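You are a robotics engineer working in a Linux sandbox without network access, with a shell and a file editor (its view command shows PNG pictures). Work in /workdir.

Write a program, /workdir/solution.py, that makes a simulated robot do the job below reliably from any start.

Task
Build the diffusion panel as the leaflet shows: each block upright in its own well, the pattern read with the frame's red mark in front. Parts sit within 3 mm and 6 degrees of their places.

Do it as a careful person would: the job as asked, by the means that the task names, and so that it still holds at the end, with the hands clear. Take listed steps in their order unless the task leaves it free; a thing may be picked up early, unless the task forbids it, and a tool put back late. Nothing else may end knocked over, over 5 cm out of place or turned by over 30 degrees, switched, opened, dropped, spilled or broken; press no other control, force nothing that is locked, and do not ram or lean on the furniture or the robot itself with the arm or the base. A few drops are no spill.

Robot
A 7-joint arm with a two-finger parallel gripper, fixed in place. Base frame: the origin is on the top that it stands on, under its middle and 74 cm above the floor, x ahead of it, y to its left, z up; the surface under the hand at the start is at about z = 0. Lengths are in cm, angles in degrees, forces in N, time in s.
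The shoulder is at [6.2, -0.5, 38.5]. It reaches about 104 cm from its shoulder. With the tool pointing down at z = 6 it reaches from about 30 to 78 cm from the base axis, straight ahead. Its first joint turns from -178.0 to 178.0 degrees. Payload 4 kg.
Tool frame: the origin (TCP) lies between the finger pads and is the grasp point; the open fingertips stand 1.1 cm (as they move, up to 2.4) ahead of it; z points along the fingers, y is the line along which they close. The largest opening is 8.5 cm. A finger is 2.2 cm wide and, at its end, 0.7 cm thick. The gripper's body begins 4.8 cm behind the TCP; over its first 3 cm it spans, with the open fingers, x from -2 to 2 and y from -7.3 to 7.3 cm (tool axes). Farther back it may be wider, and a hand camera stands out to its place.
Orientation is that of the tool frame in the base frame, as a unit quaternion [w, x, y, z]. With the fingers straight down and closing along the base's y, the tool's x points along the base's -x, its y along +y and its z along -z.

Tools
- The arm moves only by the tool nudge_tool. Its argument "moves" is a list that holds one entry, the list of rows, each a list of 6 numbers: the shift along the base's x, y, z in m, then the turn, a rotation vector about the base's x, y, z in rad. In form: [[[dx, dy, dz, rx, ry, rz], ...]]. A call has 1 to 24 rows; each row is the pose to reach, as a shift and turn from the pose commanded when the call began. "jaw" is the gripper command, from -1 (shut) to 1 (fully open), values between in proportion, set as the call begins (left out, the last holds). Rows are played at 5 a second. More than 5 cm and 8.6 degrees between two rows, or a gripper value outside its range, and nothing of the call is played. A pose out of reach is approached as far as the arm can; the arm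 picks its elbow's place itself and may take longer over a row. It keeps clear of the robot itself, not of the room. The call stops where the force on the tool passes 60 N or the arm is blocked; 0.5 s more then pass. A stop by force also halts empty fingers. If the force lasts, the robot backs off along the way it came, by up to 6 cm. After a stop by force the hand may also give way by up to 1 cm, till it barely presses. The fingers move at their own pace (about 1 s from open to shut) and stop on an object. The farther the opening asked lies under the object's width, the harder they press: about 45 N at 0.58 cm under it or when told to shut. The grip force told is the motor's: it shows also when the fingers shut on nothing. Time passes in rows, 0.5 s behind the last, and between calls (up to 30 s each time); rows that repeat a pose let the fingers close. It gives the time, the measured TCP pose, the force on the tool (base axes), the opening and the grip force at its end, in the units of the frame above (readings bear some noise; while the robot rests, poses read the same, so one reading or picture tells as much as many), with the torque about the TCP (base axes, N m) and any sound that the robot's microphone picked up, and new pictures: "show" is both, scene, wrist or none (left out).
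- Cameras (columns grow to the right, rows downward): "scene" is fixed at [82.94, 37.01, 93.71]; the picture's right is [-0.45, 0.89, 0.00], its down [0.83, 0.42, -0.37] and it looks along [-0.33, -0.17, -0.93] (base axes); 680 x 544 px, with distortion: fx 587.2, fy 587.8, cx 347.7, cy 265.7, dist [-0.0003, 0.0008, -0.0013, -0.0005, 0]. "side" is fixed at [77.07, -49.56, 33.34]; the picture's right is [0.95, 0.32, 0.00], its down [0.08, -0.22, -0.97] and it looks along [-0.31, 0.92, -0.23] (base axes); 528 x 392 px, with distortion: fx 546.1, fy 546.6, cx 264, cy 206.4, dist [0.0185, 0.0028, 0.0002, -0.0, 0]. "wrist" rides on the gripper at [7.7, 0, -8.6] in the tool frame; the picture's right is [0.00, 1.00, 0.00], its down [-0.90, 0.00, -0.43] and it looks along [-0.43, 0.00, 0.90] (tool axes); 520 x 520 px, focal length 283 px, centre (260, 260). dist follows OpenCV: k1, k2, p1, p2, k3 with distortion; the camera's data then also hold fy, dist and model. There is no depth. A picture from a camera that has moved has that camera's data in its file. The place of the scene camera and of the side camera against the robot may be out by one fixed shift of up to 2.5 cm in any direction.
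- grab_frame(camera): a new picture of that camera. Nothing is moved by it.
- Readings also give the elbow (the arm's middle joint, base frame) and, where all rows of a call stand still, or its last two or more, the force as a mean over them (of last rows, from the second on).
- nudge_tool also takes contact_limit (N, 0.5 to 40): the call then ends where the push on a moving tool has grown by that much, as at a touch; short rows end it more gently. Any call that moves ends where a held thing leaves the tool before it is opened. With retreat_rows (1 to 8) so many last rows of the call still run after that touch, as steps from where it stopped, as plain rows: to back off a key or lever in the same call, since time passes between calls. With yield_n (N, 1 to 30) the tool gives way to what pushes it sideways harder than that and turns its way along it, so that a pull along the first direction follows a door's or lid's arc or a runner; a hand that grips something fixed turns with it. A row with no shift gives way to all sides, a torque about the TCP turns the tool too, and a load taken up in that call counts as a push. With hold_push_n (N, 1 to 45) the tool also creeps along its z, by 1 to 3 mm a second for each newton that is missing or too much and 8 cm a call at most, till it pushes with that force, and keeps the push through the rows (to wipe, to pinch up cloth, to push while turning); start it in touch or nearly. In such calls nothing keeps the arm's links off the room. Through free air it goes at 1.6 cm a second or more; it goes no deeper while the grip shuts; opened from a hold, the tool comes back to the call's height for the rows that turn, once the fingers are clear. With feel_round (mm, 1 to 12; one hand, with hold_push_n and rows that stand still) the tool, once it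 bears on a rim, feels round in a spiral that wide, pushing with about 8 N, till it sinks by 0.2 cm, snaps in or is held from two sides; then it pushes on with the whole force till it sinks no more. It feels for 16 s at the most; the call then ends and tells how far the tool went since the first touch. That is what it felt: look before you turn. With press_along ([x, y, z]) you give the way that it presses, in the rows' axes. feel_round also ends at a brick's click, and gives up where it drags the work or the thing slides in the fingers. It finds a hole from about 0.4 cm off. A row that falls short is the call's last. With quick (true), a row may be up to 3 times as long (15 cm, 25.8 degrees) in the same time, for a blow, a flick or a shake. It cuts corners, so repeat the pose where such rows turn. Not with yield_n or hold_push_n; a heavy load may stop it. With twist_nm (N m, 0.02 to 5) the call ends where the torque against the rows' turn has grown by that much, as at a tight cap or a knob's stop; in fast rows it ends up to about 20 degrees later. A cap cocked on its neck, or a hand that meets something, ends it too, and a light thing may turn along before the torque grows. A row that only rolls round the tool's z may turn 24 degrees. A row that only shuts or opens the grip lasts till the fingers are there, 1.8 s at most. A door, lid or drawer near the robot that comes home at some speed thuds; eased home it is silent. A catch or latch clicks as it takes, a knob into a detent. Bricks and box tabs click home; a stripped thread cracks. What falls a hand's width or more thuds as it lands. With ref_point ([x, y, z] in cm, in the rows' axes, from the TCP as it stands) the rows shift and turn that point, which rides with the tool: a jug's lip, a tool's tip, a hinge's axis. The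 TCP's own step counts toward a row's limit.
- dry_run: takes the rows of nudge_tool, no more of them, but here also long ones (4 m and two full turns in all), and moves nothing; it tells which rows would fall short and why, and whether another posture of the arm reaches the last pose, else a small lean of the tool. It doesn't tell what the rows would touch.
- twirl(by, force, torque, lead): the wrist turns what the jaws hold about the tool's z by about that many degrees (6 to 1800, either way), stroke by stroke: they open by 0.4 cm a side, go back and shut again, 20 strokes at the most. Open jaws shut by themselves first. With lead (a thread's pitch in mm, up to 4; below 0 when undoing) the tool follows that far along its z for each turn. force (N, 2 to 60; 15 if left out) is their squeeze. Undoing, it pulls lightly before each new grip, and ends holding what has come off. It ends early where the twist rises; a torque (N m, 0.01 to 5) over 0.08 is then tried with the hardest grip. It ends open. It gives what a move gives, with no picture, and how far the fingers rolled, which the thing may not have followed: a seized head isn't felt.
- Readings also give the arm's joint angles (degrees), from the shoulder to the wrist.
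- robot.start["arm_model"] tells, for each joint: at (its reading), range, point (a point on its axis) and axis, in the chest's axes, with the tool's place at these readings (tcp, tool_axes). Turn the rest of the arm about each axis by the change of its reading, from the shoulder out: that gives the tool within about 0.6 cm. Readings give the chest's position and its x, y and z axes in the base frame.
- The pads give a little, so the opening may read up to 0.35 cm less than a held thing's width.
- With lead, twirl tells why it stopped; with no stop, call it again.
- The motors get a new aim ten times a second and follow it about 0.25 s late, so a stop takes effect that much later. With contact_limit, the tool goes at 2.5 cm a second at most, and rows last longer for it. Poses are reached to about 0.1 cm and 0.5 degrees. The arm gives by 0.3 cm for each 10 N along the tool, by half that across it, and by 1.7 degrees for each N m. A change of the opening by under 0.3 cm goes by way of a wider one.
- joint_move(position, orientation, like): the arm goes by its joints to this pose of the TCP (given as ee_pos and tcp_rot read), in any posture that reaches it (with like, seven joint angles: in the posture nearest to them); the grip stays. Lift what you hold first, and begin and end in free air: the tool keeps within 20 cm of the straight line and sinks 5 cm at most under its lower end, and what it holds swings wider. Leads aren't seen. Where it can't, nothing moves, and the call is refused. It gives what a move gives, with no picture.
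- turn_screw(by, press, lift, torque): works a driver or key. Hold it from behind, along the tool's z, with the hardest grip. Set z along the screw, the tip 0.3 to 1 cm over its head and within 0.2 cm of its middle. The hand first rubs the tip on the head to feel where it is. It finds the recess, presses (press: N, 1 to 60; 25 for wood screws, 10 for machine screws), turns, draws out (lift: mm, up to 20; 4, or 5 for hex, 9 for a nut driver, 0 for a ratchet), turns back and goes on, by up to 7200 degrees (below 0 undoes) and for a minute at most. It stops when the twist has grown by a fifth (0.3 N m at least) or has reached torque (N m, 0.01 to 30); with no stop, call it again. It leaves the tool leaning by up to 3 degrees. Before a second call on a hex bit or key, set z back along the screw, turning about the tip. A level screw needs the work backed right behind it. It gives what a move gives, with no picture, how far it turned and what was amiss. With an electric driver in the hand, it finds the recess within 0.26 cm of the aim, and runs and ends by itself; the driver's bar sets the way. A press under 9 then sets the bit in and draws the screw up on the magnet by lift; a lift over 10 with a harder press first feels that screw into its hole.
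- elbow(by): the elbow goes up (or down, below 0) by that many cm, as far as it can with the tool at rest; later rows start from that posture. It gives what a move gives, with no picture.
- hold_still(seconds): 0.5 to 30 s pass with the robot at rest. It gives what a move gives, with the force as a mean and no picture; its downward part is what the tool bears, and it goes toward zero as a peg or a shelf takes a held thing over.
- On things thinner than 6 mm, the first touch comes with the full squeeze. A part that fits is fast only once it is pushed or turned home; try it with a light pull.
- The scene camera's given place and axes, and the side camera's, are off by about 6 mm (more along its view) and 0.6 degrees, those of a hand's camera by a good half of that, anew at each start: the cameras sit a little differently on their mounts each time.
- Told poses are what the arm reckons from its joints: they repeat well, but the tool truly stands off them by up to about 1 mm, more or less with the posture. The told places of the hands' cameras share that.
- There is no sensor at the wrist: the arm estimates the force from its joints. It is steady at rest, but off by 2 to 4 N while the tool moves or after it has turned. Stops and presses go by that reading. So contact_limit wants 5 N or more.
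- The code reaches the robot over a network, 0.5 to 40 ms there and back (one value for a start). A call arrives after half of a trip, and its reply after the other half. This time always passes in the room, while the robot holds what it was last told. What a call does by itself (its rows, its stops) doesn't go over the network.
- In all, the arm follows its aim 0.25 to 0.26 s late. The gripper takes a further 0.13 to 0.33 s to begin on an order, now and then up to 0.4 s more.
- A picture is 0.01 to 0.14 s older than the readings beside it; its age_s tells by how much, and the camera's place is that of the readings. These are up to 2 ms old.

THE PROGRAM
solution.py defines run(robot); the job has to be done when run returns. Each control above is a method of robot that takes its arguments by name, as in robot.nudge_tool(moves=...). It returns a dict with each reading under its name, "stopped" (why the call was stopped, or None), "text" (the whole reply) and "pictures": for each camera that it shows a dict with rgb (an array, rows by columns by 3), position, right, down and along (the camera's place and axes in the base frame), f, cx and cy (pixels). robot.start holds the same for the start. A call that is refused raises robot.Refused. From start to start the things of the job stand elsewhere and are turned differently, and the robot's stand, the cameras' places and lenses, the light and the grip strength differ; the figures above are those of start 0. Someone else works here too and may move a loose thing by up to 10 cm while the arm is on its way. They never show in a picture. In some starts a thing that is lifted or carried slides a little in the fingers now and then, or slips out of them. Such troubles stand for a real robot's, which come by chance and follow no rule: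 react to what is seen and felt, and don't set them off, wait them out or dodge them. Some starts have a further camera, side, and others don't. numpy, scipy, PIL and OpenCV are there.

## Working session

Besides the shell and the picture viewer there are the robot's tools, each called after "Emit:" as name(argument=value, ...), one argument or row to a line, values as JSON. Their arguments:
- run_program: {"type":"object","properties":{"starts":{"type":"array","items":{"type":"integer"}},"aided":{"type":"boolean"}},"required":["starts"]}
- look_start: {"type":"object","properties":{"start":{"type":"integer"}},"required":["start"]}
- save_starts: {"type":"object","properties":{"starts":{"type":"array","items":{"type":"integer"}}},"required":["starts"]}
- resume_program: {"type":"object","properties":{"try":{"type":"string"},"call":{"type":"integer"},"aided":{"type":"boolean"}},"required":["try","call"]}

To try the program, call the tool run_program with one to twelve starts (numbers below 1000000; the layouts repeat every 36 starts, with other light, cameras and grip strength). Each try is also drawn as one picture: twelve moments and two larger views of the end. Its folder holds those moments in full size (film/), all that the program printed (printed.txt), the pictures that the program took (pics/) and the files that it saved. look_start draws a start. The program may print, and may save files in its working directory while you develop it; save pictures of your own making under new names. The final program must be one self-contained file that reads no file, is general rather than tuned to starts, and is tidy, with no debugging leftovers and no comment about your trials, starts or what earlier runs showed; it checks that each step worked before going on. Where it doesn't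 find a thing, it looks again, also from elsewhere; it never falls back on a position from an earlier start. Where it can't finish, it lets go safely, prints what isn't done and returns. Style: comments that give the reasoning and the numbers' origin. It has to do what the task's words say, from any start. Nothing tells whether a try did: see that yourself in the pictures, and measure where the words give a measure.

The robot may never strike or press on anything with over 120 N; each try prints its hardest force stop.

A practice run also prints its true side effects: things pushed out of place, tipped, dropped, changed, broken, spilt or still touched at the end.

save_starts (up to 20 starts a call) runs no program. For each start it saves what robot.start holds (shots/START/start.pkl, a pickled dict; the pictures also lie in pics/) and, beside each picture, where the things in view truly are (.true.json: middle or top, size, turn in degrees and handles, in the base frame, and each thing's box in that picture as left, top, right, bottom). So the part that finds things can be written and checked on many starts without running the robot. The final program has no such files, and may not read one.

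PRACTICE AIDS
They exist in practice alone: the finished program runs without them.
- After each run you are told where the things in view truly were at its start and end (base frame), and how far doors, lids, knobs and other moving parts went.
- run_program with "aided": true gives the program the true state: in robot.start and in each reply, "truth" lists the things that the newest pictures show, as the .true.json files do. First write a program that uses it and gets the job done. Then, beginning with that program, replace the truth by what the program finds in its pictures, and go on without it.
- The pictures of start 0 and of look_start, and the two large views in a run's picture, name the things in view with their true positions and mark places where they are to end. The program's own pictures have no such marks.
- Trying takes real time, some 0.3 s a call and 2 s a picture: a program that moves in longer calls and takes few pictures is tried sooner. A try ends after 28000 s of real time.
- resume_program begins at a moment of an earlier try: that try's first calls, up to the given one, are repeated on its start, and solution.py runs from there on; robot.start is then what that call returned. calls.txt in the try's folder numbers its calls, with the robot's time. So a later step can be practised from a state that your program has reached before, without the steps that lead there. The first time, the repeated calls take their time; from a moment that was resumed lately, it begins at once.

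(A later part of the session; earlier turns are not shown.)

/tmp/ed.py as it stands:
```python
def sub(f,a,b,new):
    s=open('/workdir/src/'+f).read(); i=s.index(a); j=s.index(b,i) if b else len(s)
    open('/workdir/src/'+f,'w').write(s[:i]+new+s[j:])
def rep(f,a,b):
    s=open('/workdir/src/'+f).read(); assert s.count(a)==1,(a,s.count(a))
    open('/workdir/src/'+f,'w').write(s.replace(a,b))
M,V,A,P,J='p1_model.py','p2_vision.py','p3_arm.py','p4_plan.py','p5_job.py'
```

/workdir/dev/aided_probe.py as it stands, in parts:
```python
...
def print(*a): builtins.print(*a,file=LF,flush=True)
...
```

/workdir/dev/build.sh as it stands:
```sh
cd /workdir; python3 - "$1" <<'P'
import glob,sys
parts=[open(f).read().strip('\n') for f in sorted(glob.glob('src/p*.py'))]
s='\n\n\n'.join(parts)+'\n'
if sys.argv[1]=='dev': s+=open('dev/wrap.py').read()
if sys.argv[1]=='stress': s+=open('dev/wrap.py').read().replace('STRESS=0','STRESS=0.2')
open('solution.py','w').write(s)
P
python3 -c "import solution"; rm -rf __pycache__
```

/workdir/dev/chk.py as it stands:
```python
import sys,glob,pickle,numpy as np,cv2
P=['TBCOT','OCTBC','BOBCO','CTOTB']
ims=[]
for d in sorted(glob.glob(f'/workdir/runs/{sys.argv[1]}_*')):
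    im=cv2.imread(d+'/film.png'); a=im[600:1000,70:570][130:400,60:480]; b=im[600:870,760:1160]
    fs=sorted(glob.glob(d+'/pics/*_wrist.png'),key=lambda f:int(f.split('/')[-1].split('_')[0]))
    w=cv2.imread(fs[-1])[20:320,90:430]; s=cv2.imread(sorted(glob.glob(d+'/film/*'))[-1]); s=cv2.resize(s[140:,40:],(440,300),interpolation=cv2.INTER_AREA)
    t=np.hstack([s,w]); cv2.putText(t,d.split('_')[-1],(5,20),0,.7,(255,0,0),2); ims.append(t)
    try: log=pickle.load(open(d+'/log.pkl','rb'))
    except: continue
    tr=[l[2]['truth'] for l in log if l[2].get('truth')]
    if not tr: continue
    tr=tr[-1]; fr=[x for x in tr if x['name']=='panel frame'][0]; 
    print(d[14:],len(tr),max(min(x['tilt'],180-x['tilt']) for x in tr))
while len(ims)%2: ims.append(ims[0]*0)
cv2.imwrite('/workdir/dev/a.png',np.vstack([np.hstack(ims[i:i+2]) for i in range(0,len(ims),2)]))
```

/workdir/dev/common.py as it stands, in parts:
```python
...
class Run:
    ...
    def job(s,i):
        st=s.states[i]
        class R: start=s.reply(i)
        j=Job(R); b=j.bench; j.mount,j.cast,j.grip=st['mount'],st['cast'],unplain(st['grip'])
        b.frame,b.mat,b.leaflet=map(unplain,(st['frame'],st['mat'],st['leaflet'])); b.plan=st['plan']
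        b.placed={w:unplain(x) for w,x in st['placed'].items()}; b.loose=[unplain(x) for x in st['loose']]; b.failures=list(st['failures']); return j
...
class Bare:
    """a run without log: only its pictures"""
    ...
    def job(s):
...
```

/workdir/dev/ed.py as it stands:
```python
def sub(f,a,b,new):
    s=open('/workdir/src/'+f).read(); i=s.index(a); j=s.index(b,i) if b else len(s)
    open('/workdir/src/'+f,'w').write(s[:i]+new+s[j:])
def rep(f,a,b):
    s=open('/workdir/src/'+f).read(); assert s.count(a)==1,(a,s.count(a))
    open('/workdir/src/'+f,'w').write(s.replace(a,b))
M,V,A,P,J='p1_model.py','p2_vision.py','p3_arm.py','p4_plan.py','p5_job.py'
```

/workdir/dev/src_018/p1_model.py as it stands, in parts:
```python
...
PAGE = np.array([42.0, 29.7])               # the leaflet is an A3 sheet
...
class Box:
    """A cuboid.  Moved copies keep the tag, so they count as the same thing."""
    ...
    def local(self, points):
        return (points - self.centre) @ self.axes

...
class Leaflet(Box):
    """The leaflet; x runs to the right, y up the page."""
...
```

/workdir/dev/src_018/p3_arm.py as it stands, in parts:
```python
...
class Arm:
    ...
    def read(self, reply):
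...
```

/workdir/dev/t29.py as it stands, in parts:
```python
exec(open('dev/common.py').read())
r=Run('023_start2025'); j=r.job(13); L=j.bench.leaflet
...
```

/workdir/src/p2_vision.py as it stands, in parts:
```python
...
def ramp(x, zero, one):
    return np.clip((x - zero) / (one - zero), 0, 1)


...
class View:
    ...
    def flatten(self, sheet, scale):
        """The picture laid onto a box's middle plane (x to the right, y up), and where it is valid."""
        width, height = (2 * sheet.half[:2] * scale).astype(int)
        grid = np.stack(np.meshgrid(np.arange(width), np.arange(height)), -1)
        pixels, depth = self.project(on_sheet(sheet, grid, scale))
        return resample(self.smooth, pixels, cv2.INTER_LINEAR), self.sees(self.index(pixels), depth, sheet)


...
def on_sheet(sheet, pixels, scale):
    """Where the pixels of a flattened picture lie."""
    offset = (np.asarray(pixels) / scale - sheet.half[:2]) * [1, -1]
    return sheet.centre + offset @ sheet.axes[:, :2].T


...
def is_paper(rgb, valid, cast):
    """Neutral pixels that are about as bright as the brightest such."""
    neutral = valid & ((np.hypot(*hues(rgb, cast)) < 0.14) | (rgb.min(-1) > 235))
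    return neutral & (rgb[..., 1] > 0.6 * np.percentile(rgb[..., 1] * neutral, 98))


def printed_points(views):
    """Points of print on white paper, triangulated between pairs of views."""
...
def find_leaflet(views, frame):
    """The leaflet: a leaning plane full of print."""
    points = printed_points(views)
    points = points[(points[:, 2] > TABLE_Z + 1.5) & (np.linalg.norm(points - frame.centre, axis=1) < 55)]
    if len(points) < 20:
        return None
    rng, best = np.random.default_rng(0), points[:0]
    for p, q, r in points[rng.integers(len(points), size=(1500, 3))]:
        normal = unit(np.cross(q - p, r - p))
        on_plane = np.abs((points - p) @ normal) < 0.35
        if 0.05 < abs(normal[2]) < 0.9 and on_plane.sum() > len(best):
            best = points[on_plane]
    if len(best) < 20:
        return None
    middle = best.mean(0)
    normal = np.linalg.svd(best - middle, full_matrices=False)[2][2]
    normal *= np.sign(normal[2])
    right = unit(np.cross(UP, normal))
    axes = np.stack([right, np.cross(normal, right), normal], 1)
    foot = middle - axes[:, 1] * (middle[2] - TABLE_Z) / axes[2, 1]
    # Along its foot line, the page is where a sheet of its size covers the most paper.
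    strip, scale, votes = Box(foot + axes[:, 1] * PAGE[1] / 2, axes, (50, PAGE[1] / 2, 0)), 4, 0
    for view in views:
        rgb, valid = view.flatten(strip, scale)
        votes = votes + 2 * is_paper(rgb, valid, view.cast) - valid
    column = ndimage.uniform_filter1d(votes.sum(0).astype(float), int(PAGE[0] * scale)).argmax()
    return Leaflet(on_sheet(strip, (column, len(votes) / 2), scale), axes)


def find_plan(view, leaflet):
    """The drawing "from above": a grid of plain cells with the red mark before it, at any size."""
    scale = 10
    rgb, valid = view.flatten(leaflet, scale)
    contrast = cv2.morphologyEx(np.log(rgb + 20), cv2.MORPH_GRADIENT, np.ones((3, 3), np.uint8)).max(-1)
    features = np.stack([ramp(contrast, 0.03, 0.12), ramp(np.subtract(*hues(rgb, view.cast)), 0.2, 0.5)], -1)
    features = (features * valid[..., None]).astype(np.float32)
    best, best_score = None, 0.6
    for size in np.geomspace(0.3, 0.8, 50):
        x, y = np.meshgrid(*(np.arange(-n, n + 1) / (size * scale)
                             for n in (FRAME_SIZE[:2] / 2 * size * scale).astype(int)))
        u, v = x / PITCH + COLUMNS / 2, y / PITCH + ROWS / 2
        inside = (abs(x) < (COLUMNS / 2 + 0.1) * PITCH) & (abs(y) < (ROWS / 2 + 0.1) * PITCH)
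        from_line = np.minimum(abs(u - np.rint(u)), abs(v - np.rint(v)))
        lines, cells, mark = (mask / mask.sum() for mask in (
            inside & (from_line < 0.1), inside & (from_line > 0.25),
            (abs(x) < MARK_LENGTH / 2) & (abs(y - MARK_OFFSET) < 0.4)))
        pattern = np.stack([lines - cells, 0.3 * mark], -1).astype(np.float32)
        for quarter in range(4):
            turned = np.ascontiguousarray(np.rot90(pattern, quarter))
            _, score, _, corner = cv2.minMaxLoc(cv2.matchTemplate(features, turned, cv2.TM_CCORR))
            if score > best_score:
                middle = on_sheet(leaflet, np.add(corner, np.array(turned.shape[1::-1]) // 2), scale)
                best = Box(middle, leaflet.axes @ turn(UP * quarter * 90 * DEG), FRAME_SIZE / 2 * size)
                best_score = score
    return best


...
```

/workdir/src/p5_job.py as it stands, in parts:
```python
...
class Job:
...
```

```bash
cd /workdir && sed -n 385,447p src/p2_vision.py; grep -n "PAGE\|class Leaflet" -A1 src/*.py | head -60
```

```text
            mat, _ = next(patches(whole, ground, scale))
            return Box((*mat.centre[:2], frame.mat_z - 1), mat.axes, (*mat.half[:2], 1))
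    return Box(ground.centre - UP, turn(UP * 90 * DEG), (45, 20, 1))


def calibrate(views, frame):
    """The hand camera's error on its mount, and the frame's pose, from views of the frame.

    Turning the hand round tells the camera's sideways error from the frame's place, and leaning it
    tells the error in height.  Each view may also be off by the arm's own error.
    """
    sightings = []
    for view in views:
        own = fit(frame, [view], np.array([1, 1, 1, 0.02, 0.02, 0.05]), (11, 7, 3, 2))
        points, normal, offset = trace(view, own, 2)
        good = np.abs(offset) < 0.8
        if good.sum() > max(100, 0.5 * len(good)):
            found = view.project(points[good])[0] + normal[good] * offset[good, None]
            sightings.append((view, own.local(points[good]), normal[good], found))
    if len(sightings) < 4:
        return None
    # Expected sizes of the errors: the mount's and the arm's, as specified.
    expected = np.r_[[0.4] * 3, [0.6 * DEG] * 3, np.tile([0.04] * 3 + [0.06 * DEG] * 3, len(sightings))]

    def misfit(x):
        placed, errors = frame.at(x[:3], turn(UP * x[3])), (x[4:] * expected).reshape(-1, 6)
        parts = [((view.project(placed.world(points), remounted(view.told, errors[0] + own))[0] - found)
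                  * normal).sum(1) / 0.5 for (view, points, normal, found), own in zip(sightings, errors[1:])]
        return np.concatenate(parts + [x[4:]])

    x = least_squares(misfit, np.r_[frame.centre, bearing(frame.axes[:, 0]), 0 * expected], method="lm").x
    if np.abs(x[10:]).max() > 8:    # the views disagree: the frame was moved between them
        return None
    return x[4:10] * expected[:6], frame.at(x[:3], turn(UP * x[3]))


def is_paper(rgb, valid, cast):
    """Neutral pixels that are about as bright as the brightest such."""
    neutral = valid & ((np.hypot(*hues(rgb, cast)) < 0.14) | (rgb.min(-1) > 235))
    return neutral & (rgb[..., 1] > 0.6 * np.percentile(rgb[..., 1] * neutral, 98))


def printed_points(views):
    """Points of print on white paper, triangulated between pairs of views."""
    sift, features, points = cv2.SIFT_create(), [], [np.zeros((0, 3))]
    for view in views:
        free = view.depth == np.inf
        near_paper = cv2.blur(is_paper(view.smooth, free, view.cast).astype(np.float32), (41, 41)) > 0.1
        keys, looks = sift.detectAndCompute(view.rgb[..., 1].astype(np.uint8), (near_paper & free).astype(np.uint8))
        if len(keys) > 10:
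            features.append((view.eye, unit(view.rays(np.array([k.pt for k in keys]))), looks))
    for (eye_a, rays_a, looks_a), (eye_b, rays_b, looks_b) in itertools.combinations(features, 2):
        pairs = cv2.BFMatcher(crossCheck=True).match(looks_a, looks_b)
        a, b = rays_a[[m.queryIdx for m in pairs]], rays_b[[m.trainIdx for m in pairs]]
        cross = np.cross(a, b)
        sine2 = (cross ** 2).sum(1) + 1e-12
        on_a = eye_a + a * ((np.cross(eye_b - eye_a, b) * cross).sum(1) / sine2)[:, None]
        on_b = eye_b + b * ((np.cross(eye_b - eye_a, a) * cross).sum(1) / sine2)[:, None]
        points.append((on_a + on_b)[(sine2 > 0.04) & (np.linalg.norm(on_a - on_b, axis=1) < 0.7)] / 2)
    return np.vstack(points)


def find_leaflet(views, frame):
src/p1_model.py:35:PAGE = np.array([42.0, 29.7])               # the leaflet is an A3 sheet
src/p1_model.py-36-TABLE_Z = 0.0                               # the top that the robot stands on
--
src/p1_model.py:189:class Leaflet(Box):
src/p1_model.py-190-    """The leaflet; x runs to the right, y up the page."""
--
src/p1_model.py:194:        super().__init__(centre, axes, (*(PAGE / 2 + 0.4), 0.2))
src/p1_model.py-195-
--
src/p2_vision.py:468:    strip, scale, votes = Box(foot + axes[:, 1] * PAGE[1] / 2, axes, (50, PAGE[1] / 2, 0)), 4, 0
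src/p2_vision.py-469-    for view in views:
--
src/p2_vision.py:472:    column = ndimage.uniform_filter1d(votes.sum(0).astype(float), int(PAGE[0] * scale)).argmax()
src/p2_vision.py-473-    return Leaflet(on_sheet(strip, (column, len(votes) / 2), scale), axes)
```

```bash
cd /workdir && ls runs | tr '\n' ' ' | cut -c1-3000; echo; ls shots | head -50 | tr '\n' ' '; python3 - <<'E'
import json,glob
f=sorted(glob.glob('/workdir/shots/1/pics/*.true.json'))
print(f)
for x in f:
    d=json.load(open(x)); print([t.get('name') for t in (d if isinstance(d,list) else d.get('things',d))])
E
```

```text
002_start1 004_start0 004_start1 005_start0 005_start4 006_start1 006_start12 006_start15 006_start17 006_start2 006_start21 006_start25 006_start3 006_start35 006_start7 007_start0 008_start0 008_start1 008_start17 008_start21 008_start3 008_start35 009_start0 010_start0 010_start28 010_start3 010_start35 010_start5 010_start9 011_start0 012_start0 013_start0 013_start10 013_start11 013_start13 013_start14 013_start16 013_start5 013_start6 013_start8 013_start9 014_start18 014_start19 014_start20 014_start22 014_start23 014_start24 014_start26 014_start27 014_start29 014_start30 014_start31 014_start32 015_start33 015_start34 015_start37 015_start55 015_start57 015_start61 015_start64 015_start71 016_start33 017_start34 018_start33 018_start37 018_start38 018_start43 018_start48 018_start51 018_start53 018_start61 019_start33 020_start1000 020_start1001 020_start1002 020_start1003 020_start1004 020_start1005 020_start1006 020_start1007 020_start1008 020_start1009 020_start1010 020_start1011 021_start1008 022_start1008 023_start2020 023_start2021 023_start2022 023_start2023 023_start2024 023_start2025 023_start2026 023_start2027 023_start2028 023_start2029 023_start2030 023_start2031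 

0 1 10 11 12 13 14 15 16 17 18 19 2 20 21 22 23 24 25 26 27 28 29 3 30 31 32 33 34 35 4 5 6 7 8 9 ['/workdir/shots/1/pics/000_scene.true.json', '/workdir/shots/1/pics/000_side.true.json', '/workdir/shots/1/pics/000_wrist.true.json']
['panel frame', 'panel block', 'panel block', 'panel block', 'panel block', 'panel block', 'panel block', 'panel block', 'panel block', 'panel block', 'panel block', 'panel block', 'panel block', 'panel block', 'panel block', 'panel block']
['panel frame', 'panel block', 'panel block', 'panel block', 'panel block', 'panel block', 'panel block', 'panel block', 'panel block', 'panel block', 'panel block', 'panel block', 'panel block', 'panel block', 'panel block', 'panel block']
['panel frame', 'panel block', 'panel block', 'panel block', 'panel block', 'panel block', 'panel block', 'panel block', 'panel block', 'panel block', 'panel block', 'panel block', 'panel block', 'panel block', 'panel block', 'panel block']
```

```bash
cd /workdir && mkdir -p dev/lf && cat > dev/t30.py <<'E'
exec(open('dev/common.py').read())
orig=find_leaflet
class Done(Exception): pass
for name in sys.argv[1:]:
    calls=[]
    def find_leaflet(views,frame):
        L=orig(views,frame)
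        if L is None: calls.append(None); return L
        P=printed_points(views); q=L.local(P); q=q[(abs(q[:,2])<.35)&(P[:,2]>1.5)&(np.linalg.norm(P-frame.centre,axis=1)<55)]
        strip=Box(L.centre,L.axes,(50,PAGE[1]/2,0)); S=[]
        for v in views:
            rgb,valid=v.flatten(strip,4); S.append((rgb.astype('u1'),valid,is_paper(rgb,valid,v.cast)))
        calls.append(dict(c=L.centre,a=L.axes,q=q,S=S,f=frame.centre)); return L
    def stop(s): raise Done
    Job.read_leaflet=stop
    try: Bare(name).job()
    except Done: pass
    except Exception as e: print(name,repr(e))
    pickle.dump(calls,open(f'dev/lf/{name}.pkl','wb'))
E
time (ls runs | grep -E '^(013|014|015|018|020|023)_' | OMP_NUM_THREADS=1 xargs -P2 -n8 python3 dev/t30.py); ls dev/lf | wc -l
```

```text
62
real	2m36.670s
user	4m33.567s
sys	0m27.429s
```

```bash
cd /workdir && cat > dev/t31.py <<'E'
exec(open('dev/common.py').read())
import os
def variant(c):
    paper=sum(s[2].astype(int) for s in c['S']).sum(0); seen=sum(s[1].astype(int) for s in c['S']).sum(0)
    n=len(paper); x=(np.arange(n)-n/2)/4
    votes=(2*ramp(paper/np.maximum(seen,1),0.05,0.25)-1)*(seen>0)
    prints=np.histogram(c['q'][:,0],n,(-50,50))[0]/len(c['q'])
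    sc=ndimage.uniform_filter1d(votes/168+prints,168)
    return x[sc.argmax()],x[ndimage.uniform_filter1d(votes,168).argmax()]
for f in sorted(glob.glob('dev/lf/*.pkl')):
    cs=pickle.load(open(f,'rb')); o=os.path.basename(f)[:-4].ljust(14)
    for c in cs:
        if c is None: o+=' None'; continue
        lo,hi=np.percentile(c['q'][:,0],[.5,99.5]); v=variant(c)
        o+=f" | n{len(c['q']):5d} {lo:6.1f} {hi:6.1f} new {v[0]:5.1f} {v[1]:5.1f} dy {c['c'][1]-c['f'][1]:5.1f}"
    print(o)
E
python3 dev/t31.py
```

```text
013_start0     | n  446  -19.9   19.6 new  -0.2  -0.2 dy  -1.1 | n  939  -19.8   19.1 new  -0.2  -0.2 dy  -1.1
013_start10    | n  620  -19.9   19.6 new  -0.2  -0.2 dy  -1.3 | n 1386  -19.8   18.8 new   0.0   0.0 dy  -1.3
013_start11    | n  368  -19.5   20.7 new  -0.2  -0.2 dy  -1.4 | n  819  -19.6   18.4 new  -0.2  -0.2 dy  -1.7
013_start13    | n  550  -20.2   18.8 new  -0.5   0.0 dy   0.8 | n 1325  -19.7   18.6 new   0.0   0.0 dy   0.7
013_start14    | n  531  -20.0   18.5 new  -0.2  -0.2 dy  -0.4 | n 1032  -20.0   18.4 new  -0.2  -0.2 dy  -0.4
013_start16    | n  476  -19.9   18.2 new  -0.2  -0.2 dy   0.1 | n 1164  -19.6   18.4 new   0.0   0.0 dy  -0.2
013_start5     | n  407  -19.6   18.6 new  -0.2  -0.2 dy  -3.8 | n  897  -19.8   18.4 new  -0.2  -0.2 dy  -3.8
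013_start6     | n  295  -19.9   17.6 new  -0.2  -0.2 dy   1.4 | n  781  -19.6   17.7 new   0.0   0.0 dy   1.3
013_start8     | n  443  -19.7   20.2 new   0.0   0.0 dy   3.4 | n  905  -19.5   18.6 new   0.0   0.0 dy   3.1
013_start9     | n  471  -21.1   20.5 new   0.2  -0.2 dy  -5.3 | n 1116  -20.1   18.6 new   0.2   0.0 dy  -5.5
014_start18    | n  267  -20.6   17.2 new  -0.5  -0.2 dy   1.4 | n  655  -20.5   17.1 new   0.0   0.0 dy   1.5
014_start19    | n  426  -19.9   18.5 new  -0.2  -0.2 dy   1.2 | n  946  -19.9   17.9 new   0.0   0.0 dy   1.2
014_start20    | n  445  -20.0   18.3 new  -0.2  -0.2 dy   2.6 | n 1100  -19.7   17.9 new   0.0   0.0 dy   2.1
014_start22    | n  345  -21.2   18.1 new  -0.2  -0.2 dy   4.2 | n  842  -20.0   17.4 new   0.0   0.0 dy   4.4
014_start23    | n  309  -21.4   17.8 new   0.0   0.0 dy   5.0 | n  685  -20.1   17.8 new   0.0   0.0 dy   4.8
014_start24    | n  455  -19.8   18.4 new   0.0   0.0 dy   1.8 | n 1011  -19.9   18.2 new  -0.2  -0.2 dy   2.1
014_start26    | n  222  -19.8   17.6 new  -0.2  -0.2 dy   0.0 | n  606  -19.7   19.1 new   0.0   0.0 dy  -0.2
014_start27    | n  483  -19.8   18.7 new  -0.2  -0.2 dy   2.6 | n 1039  -19.6   18.4 new   0.0   0.0 dy   2.7
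014_start29    | n  412  -19.9   19.0 new   0.0   0.0 dy   0.8 | n  895  -20.0   19.2 new  -0.2  -0.2 dy   0.9
014_start30    | n  542  -19.9   19.3 new  -0.5  -0.5 dy   5.3 | n 1055  -19.8   19.1 new  -0.2  -0.2 dy   5.3
014_start31    | n  428  -21.2   18.5 new   0.0   0.0 dy  -3.5 | n 1032  -19.6   18.5 new   0.0   0.0 dy  -3.9
014_start32    | n  760  -19.9   19.7 new  -0.2  -0.2 dy  -0.1 | n 1329  -19.9   19.7 new   0.2   0.0 dy  -0.1
015_start33    | n  325  -20.9   17.5 new   0.0   0.0 dy   3.5 | n  961  -19.8   18.5 new   0.0   0.0 dy   4.0
015_start34    | n  228  -20.0   18.1 new  -0.2  -0.2 dy   1.7 | n  482  -19.6   18.3 new   0.0   0.0 dy   1.4
015_start37    | n  438  -19.8   18.5 new  -1.0  -1.0 dy   1.0 | n  928  -19.7   18.1 new   0.0   0.0 dy   0.8
015_start55    | n  324  -19.0   20.0 new   0.2   0.0 dy   0.8 | n  818  -18.9   18.6 new   0.2  -0.2 dy   1.1
015_start57    | n  551  -19.9   18.7 new   0.0   0.0 dy  -0.8 | n 1112  -19.9   18.4 new  -0.2  -0.2 dy  -0.6
015_start61    | n  387  -20.0   17.7 new  -0.2  -0.2 dy  -5.7 | n  709  -19.8   17.8 new   0.0   0.0 dy  -5.8
015_start64    | n  202  -19.7   18.3 new   0.0   0.0 dy   1.1 | n  391  -19.7   17.3 new   0.0   0.0 dy   1.2
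015_start71    | n  395  -20.0   18.5 new   0.0   0.0 dy  -2.4 | n  880  -19.9   18.1 new   0.0   0.0 dy  -2.6
018_start33    | n  323  -20.4   19.4 new   0.0   0.0 dy   3.6 | n  984  -19.6   18.5 new   0.2   0.0 dy   4.1
018_start37    | n  424  -21.5   18.5 new  -1.0  -1.0 dy   1.0 | n 1003  -21.3   17.8 new  -0.5   0.0 dy   0.8
018_start38    | n  537  -20.0   17.9 new  -0.2  -0.2 dy  -1.0 | n 1180  -19.8   18.5 new   0.0   0.0 dy  -1.0
018_start43    | n  238  -19.9   18.0 new   0.0   0.0 dy   2.5 | n  565  -19.7   18.3 new  -0.2  -0.2 dy   2.3
018_start48    | n  448  -20.0   18.2 new  -0.2  -0.2 dy   0.4 | n  860  -19.8   17.7 new  -0.2  -0.2 dy   0.4
018_start51    | n  411  -20.8   18.4 new   0.0   0.0 dy  -2.1 | n  975  -19.7   18.3 new   0.0   0.0 dy  -1.9
018_start53    | n  284  -19.8   18.8 new  -0.2  -0.2 dy  -0.5 | n  546  -19.9   18.2 new  -0.2  -0.2 dy  -0.5
018_start61    | n  355  -19.8   17.9 new   0.0   0.0 dy  -5.8 | n  724  -19.6   17.8 new   0.0   0.0 dy  -5.9
020_start1000  | n  411  -19.7   19.0 new   0.0   0.0 dy   1.2 | n  988  -19.4   18.7 new   0.0   0.0 dy   0.6
020_start1001  | n  261  -21.0   18.3 new  -0.2  -0.2 dy   0.8 | n  615  -19.8   18.2 new  -0.2  -0.2 dy   1.0
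020_start1002  | n  437  -20.0   18.4 new  -0.2  -0.2 dy   5.3 | n 1138  -19.8   18.3 new  -0.2  -0.2 dy   5.2
020_start1003  | n  341  -19.9   18.2 new   0.0  -0.2 dy  -3.5 | n  645  -19.8   18.1 new   0.2   0.0 dy  -3.7
020_start1004  | n  480  -19.4   18.6 new   0.0   0.0 dy  -0.1 | n 1292  -19.8   18.4 new  -0.2  -0.2 dy   0.0
020_start1005  | n  313  -20.3   20.1 new   0.0  -0.2 dy   3.8 | n  728  -20.0   17.8 new   0.0   0.0 dy   3.5
020_start1006  | n  481  -19.7   20.1 new   0.0   0.0 dy   1.4 | n  991  -19.5   18.7 new   0.0   0.0 dy   1.1
020_start1007  | n  279  -20.5   18.1 new  -0.2  -0.2 dy  -2.7 | n  685  -19.8   17.5 new   0.0   0.0 dy  -2.8
020_start1008  | n  417  -19.8   17.8 new   0.0   0.0 dy  -1.5 | n  914  -19.8   17.8 new   0.0   0.0 dy  -1.2
020_start1009  | n  502  -19.8   18.3 new  -0.2  -0.2 dy   0.9 | n 1128  -19.5   18.5 new  -0.2  -0.2 dy   0.9
020_start1010  | n  521  -19.9   19.1 new   0.0   0.0 dy  -1.2 | n  880  -19.8   18.8 new   0.0   0.0 dy  -1.2
020_start1011  | n  255  -19.7   18.2 new  -0.2  -0.2 dy  -1.1 | n  540  -19.6   17.9 new  -0.2  -0.2 dy  -0.9
023_start2020  | n  309  -19.9   19.2 new   0.0   0.0 dy  -2.4 | n  476  -19.8   17.8 new   0.0   0.0 dy  -2.8
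023_start2021  | n  414  -21.2   18.0 new   0.0   0.0 dy  -3.7 | n  805  -19.9   17.7 new  -0.2  -0.2 dy  -3.4
023_start2022  | n  505  -20.0   18.6 new   0.2  -0.2 dy   1.3 | n 1029  -20.0   18.3 new  -0.2  -0.2 dy   1.5
023_start2023  | n  382  -19.9   17.8 new   0.0   0.0 dy   2.5 | n  769  -19.8   17.8 new   0.0   0.0 dy   2.8
023_start2024  | n  424  -19.9   18.4 new  -0.2  -0.2 dy   3.3 | n 1151  -19.9   18.3 new  -0.2  -0.2 dy   3.1
023_start2025  | n  270  -20.0   17.6 new  -0.2  -0.2 dy  -5.0 | n  592   -5.2   32.5 new  14.8  14.8 dy -19.8
023_start2026  | n  736  -19.9   18.7 new  -0.2  -0.2 dy  -1.2 | n 1390  -19.9   18.5 new  -0.2  -0.2 dy  -1.3
023_start2027  | n  309  -19.8   17.7 new   0.0   0.0 dy  -1.4 | n  761  -19.9   17.6 new  -0.2  -0.2 dy  -1.0
023_start2028  | n  458  -19.9   18.9 new  -0.2  -0.2 dy   0.5 | n 1123  -19.9   18.4 new  -0.2  -0.2 dy  -0.2
023_start2029  | n  210  -19.7   19.7 new   0.0   0.0 dy   0.8 | n  555  -19.8   19.6 new   0.0   0.0 dy   0.4
023_start2030  | n  456  -19.7   18.6 new  -0.2  -0.2 dy  -0.5 | n  843  -19.9   18.3 new  -0.5  -0.5 dy  -0.3
023_start2031  | n  424  -19.8   20.3 new   0.0   0.0 dy  -1.9 | n  948  -19.6   18.5 new   0.0  -0.2 dy  -2.2
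```

```bash
cd /workdir && python3 - <<'E'
exec(open('dev/ed.py').read())
sub(V,"    # Along its foot line, the page is where","\n\ndef find_plan",'''    # Along its foot line, the page is where a sheet of its width covers the most print and paper.  Pictures
    # take up much of the page, so a quarter of white is enough for a column of it to count as paper.
    strip, scale, paper, seen = Box(foot + axes[:, 1] * PAGE[1] / 2, axes, (50, PAGE[1] / 2, 0)), 4, 0, 0
    for view in views:
        rgb, valid = view.flatten(strip, scale)
        paper, seen = paper + is_paper(rgb, valid, view.cast).sum(0), seen + valid.sum(0)
    width = int(PAGE[0] * scale)
    votes = (2 * ramp(paper / np.maximum(seen, 1), 0.05, 0.25) - 1) * (seen > 0) / width
    votes += np.histogram(strip.local(best)[:, 0], len(votes), (-strip.half[0], strip.half[0]))[0] / len(best)
    column = ndimage.uniform_filter1d(votes, width).argmax()
    return Leaflet(on_sheet(strip, (column, len(valid) / 2), scale), axes)
''')
E
rm dev/lf/023_start2025.pkl dev/lf/023_start2024.pkl; python3 dev/t30.py 023_start2025 023_start2024; python3 dev/t31.py | grep -E "2025|2024"; python3 dev/chk.py 023; bash dev/build.sh dev
```

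```text
023_start2024  | n  424  -19.7   18.6 new   0.0   0.0 dy   3.1 | n 1151  -19.6   18.5 new   0.0   0.0 dy   2.9
023_start2025  | n  270  -19.8   17.9 new   0.0   0.0 dy  -5.3 | n  592  -19.9   17.7 new   0.0   0.0 dy  -5.1
023_start2020 16 0
023_start2021 16 0
023_start2022 16 0
023_start2023 16 0
023_start2024 16 0
023_start2025 16 0
023_start2026 16 0
023_start2027 16 0
023_start2028 16 0
023_start2029 16 0
023_start2030 16 0
023_start2031 16 0
```

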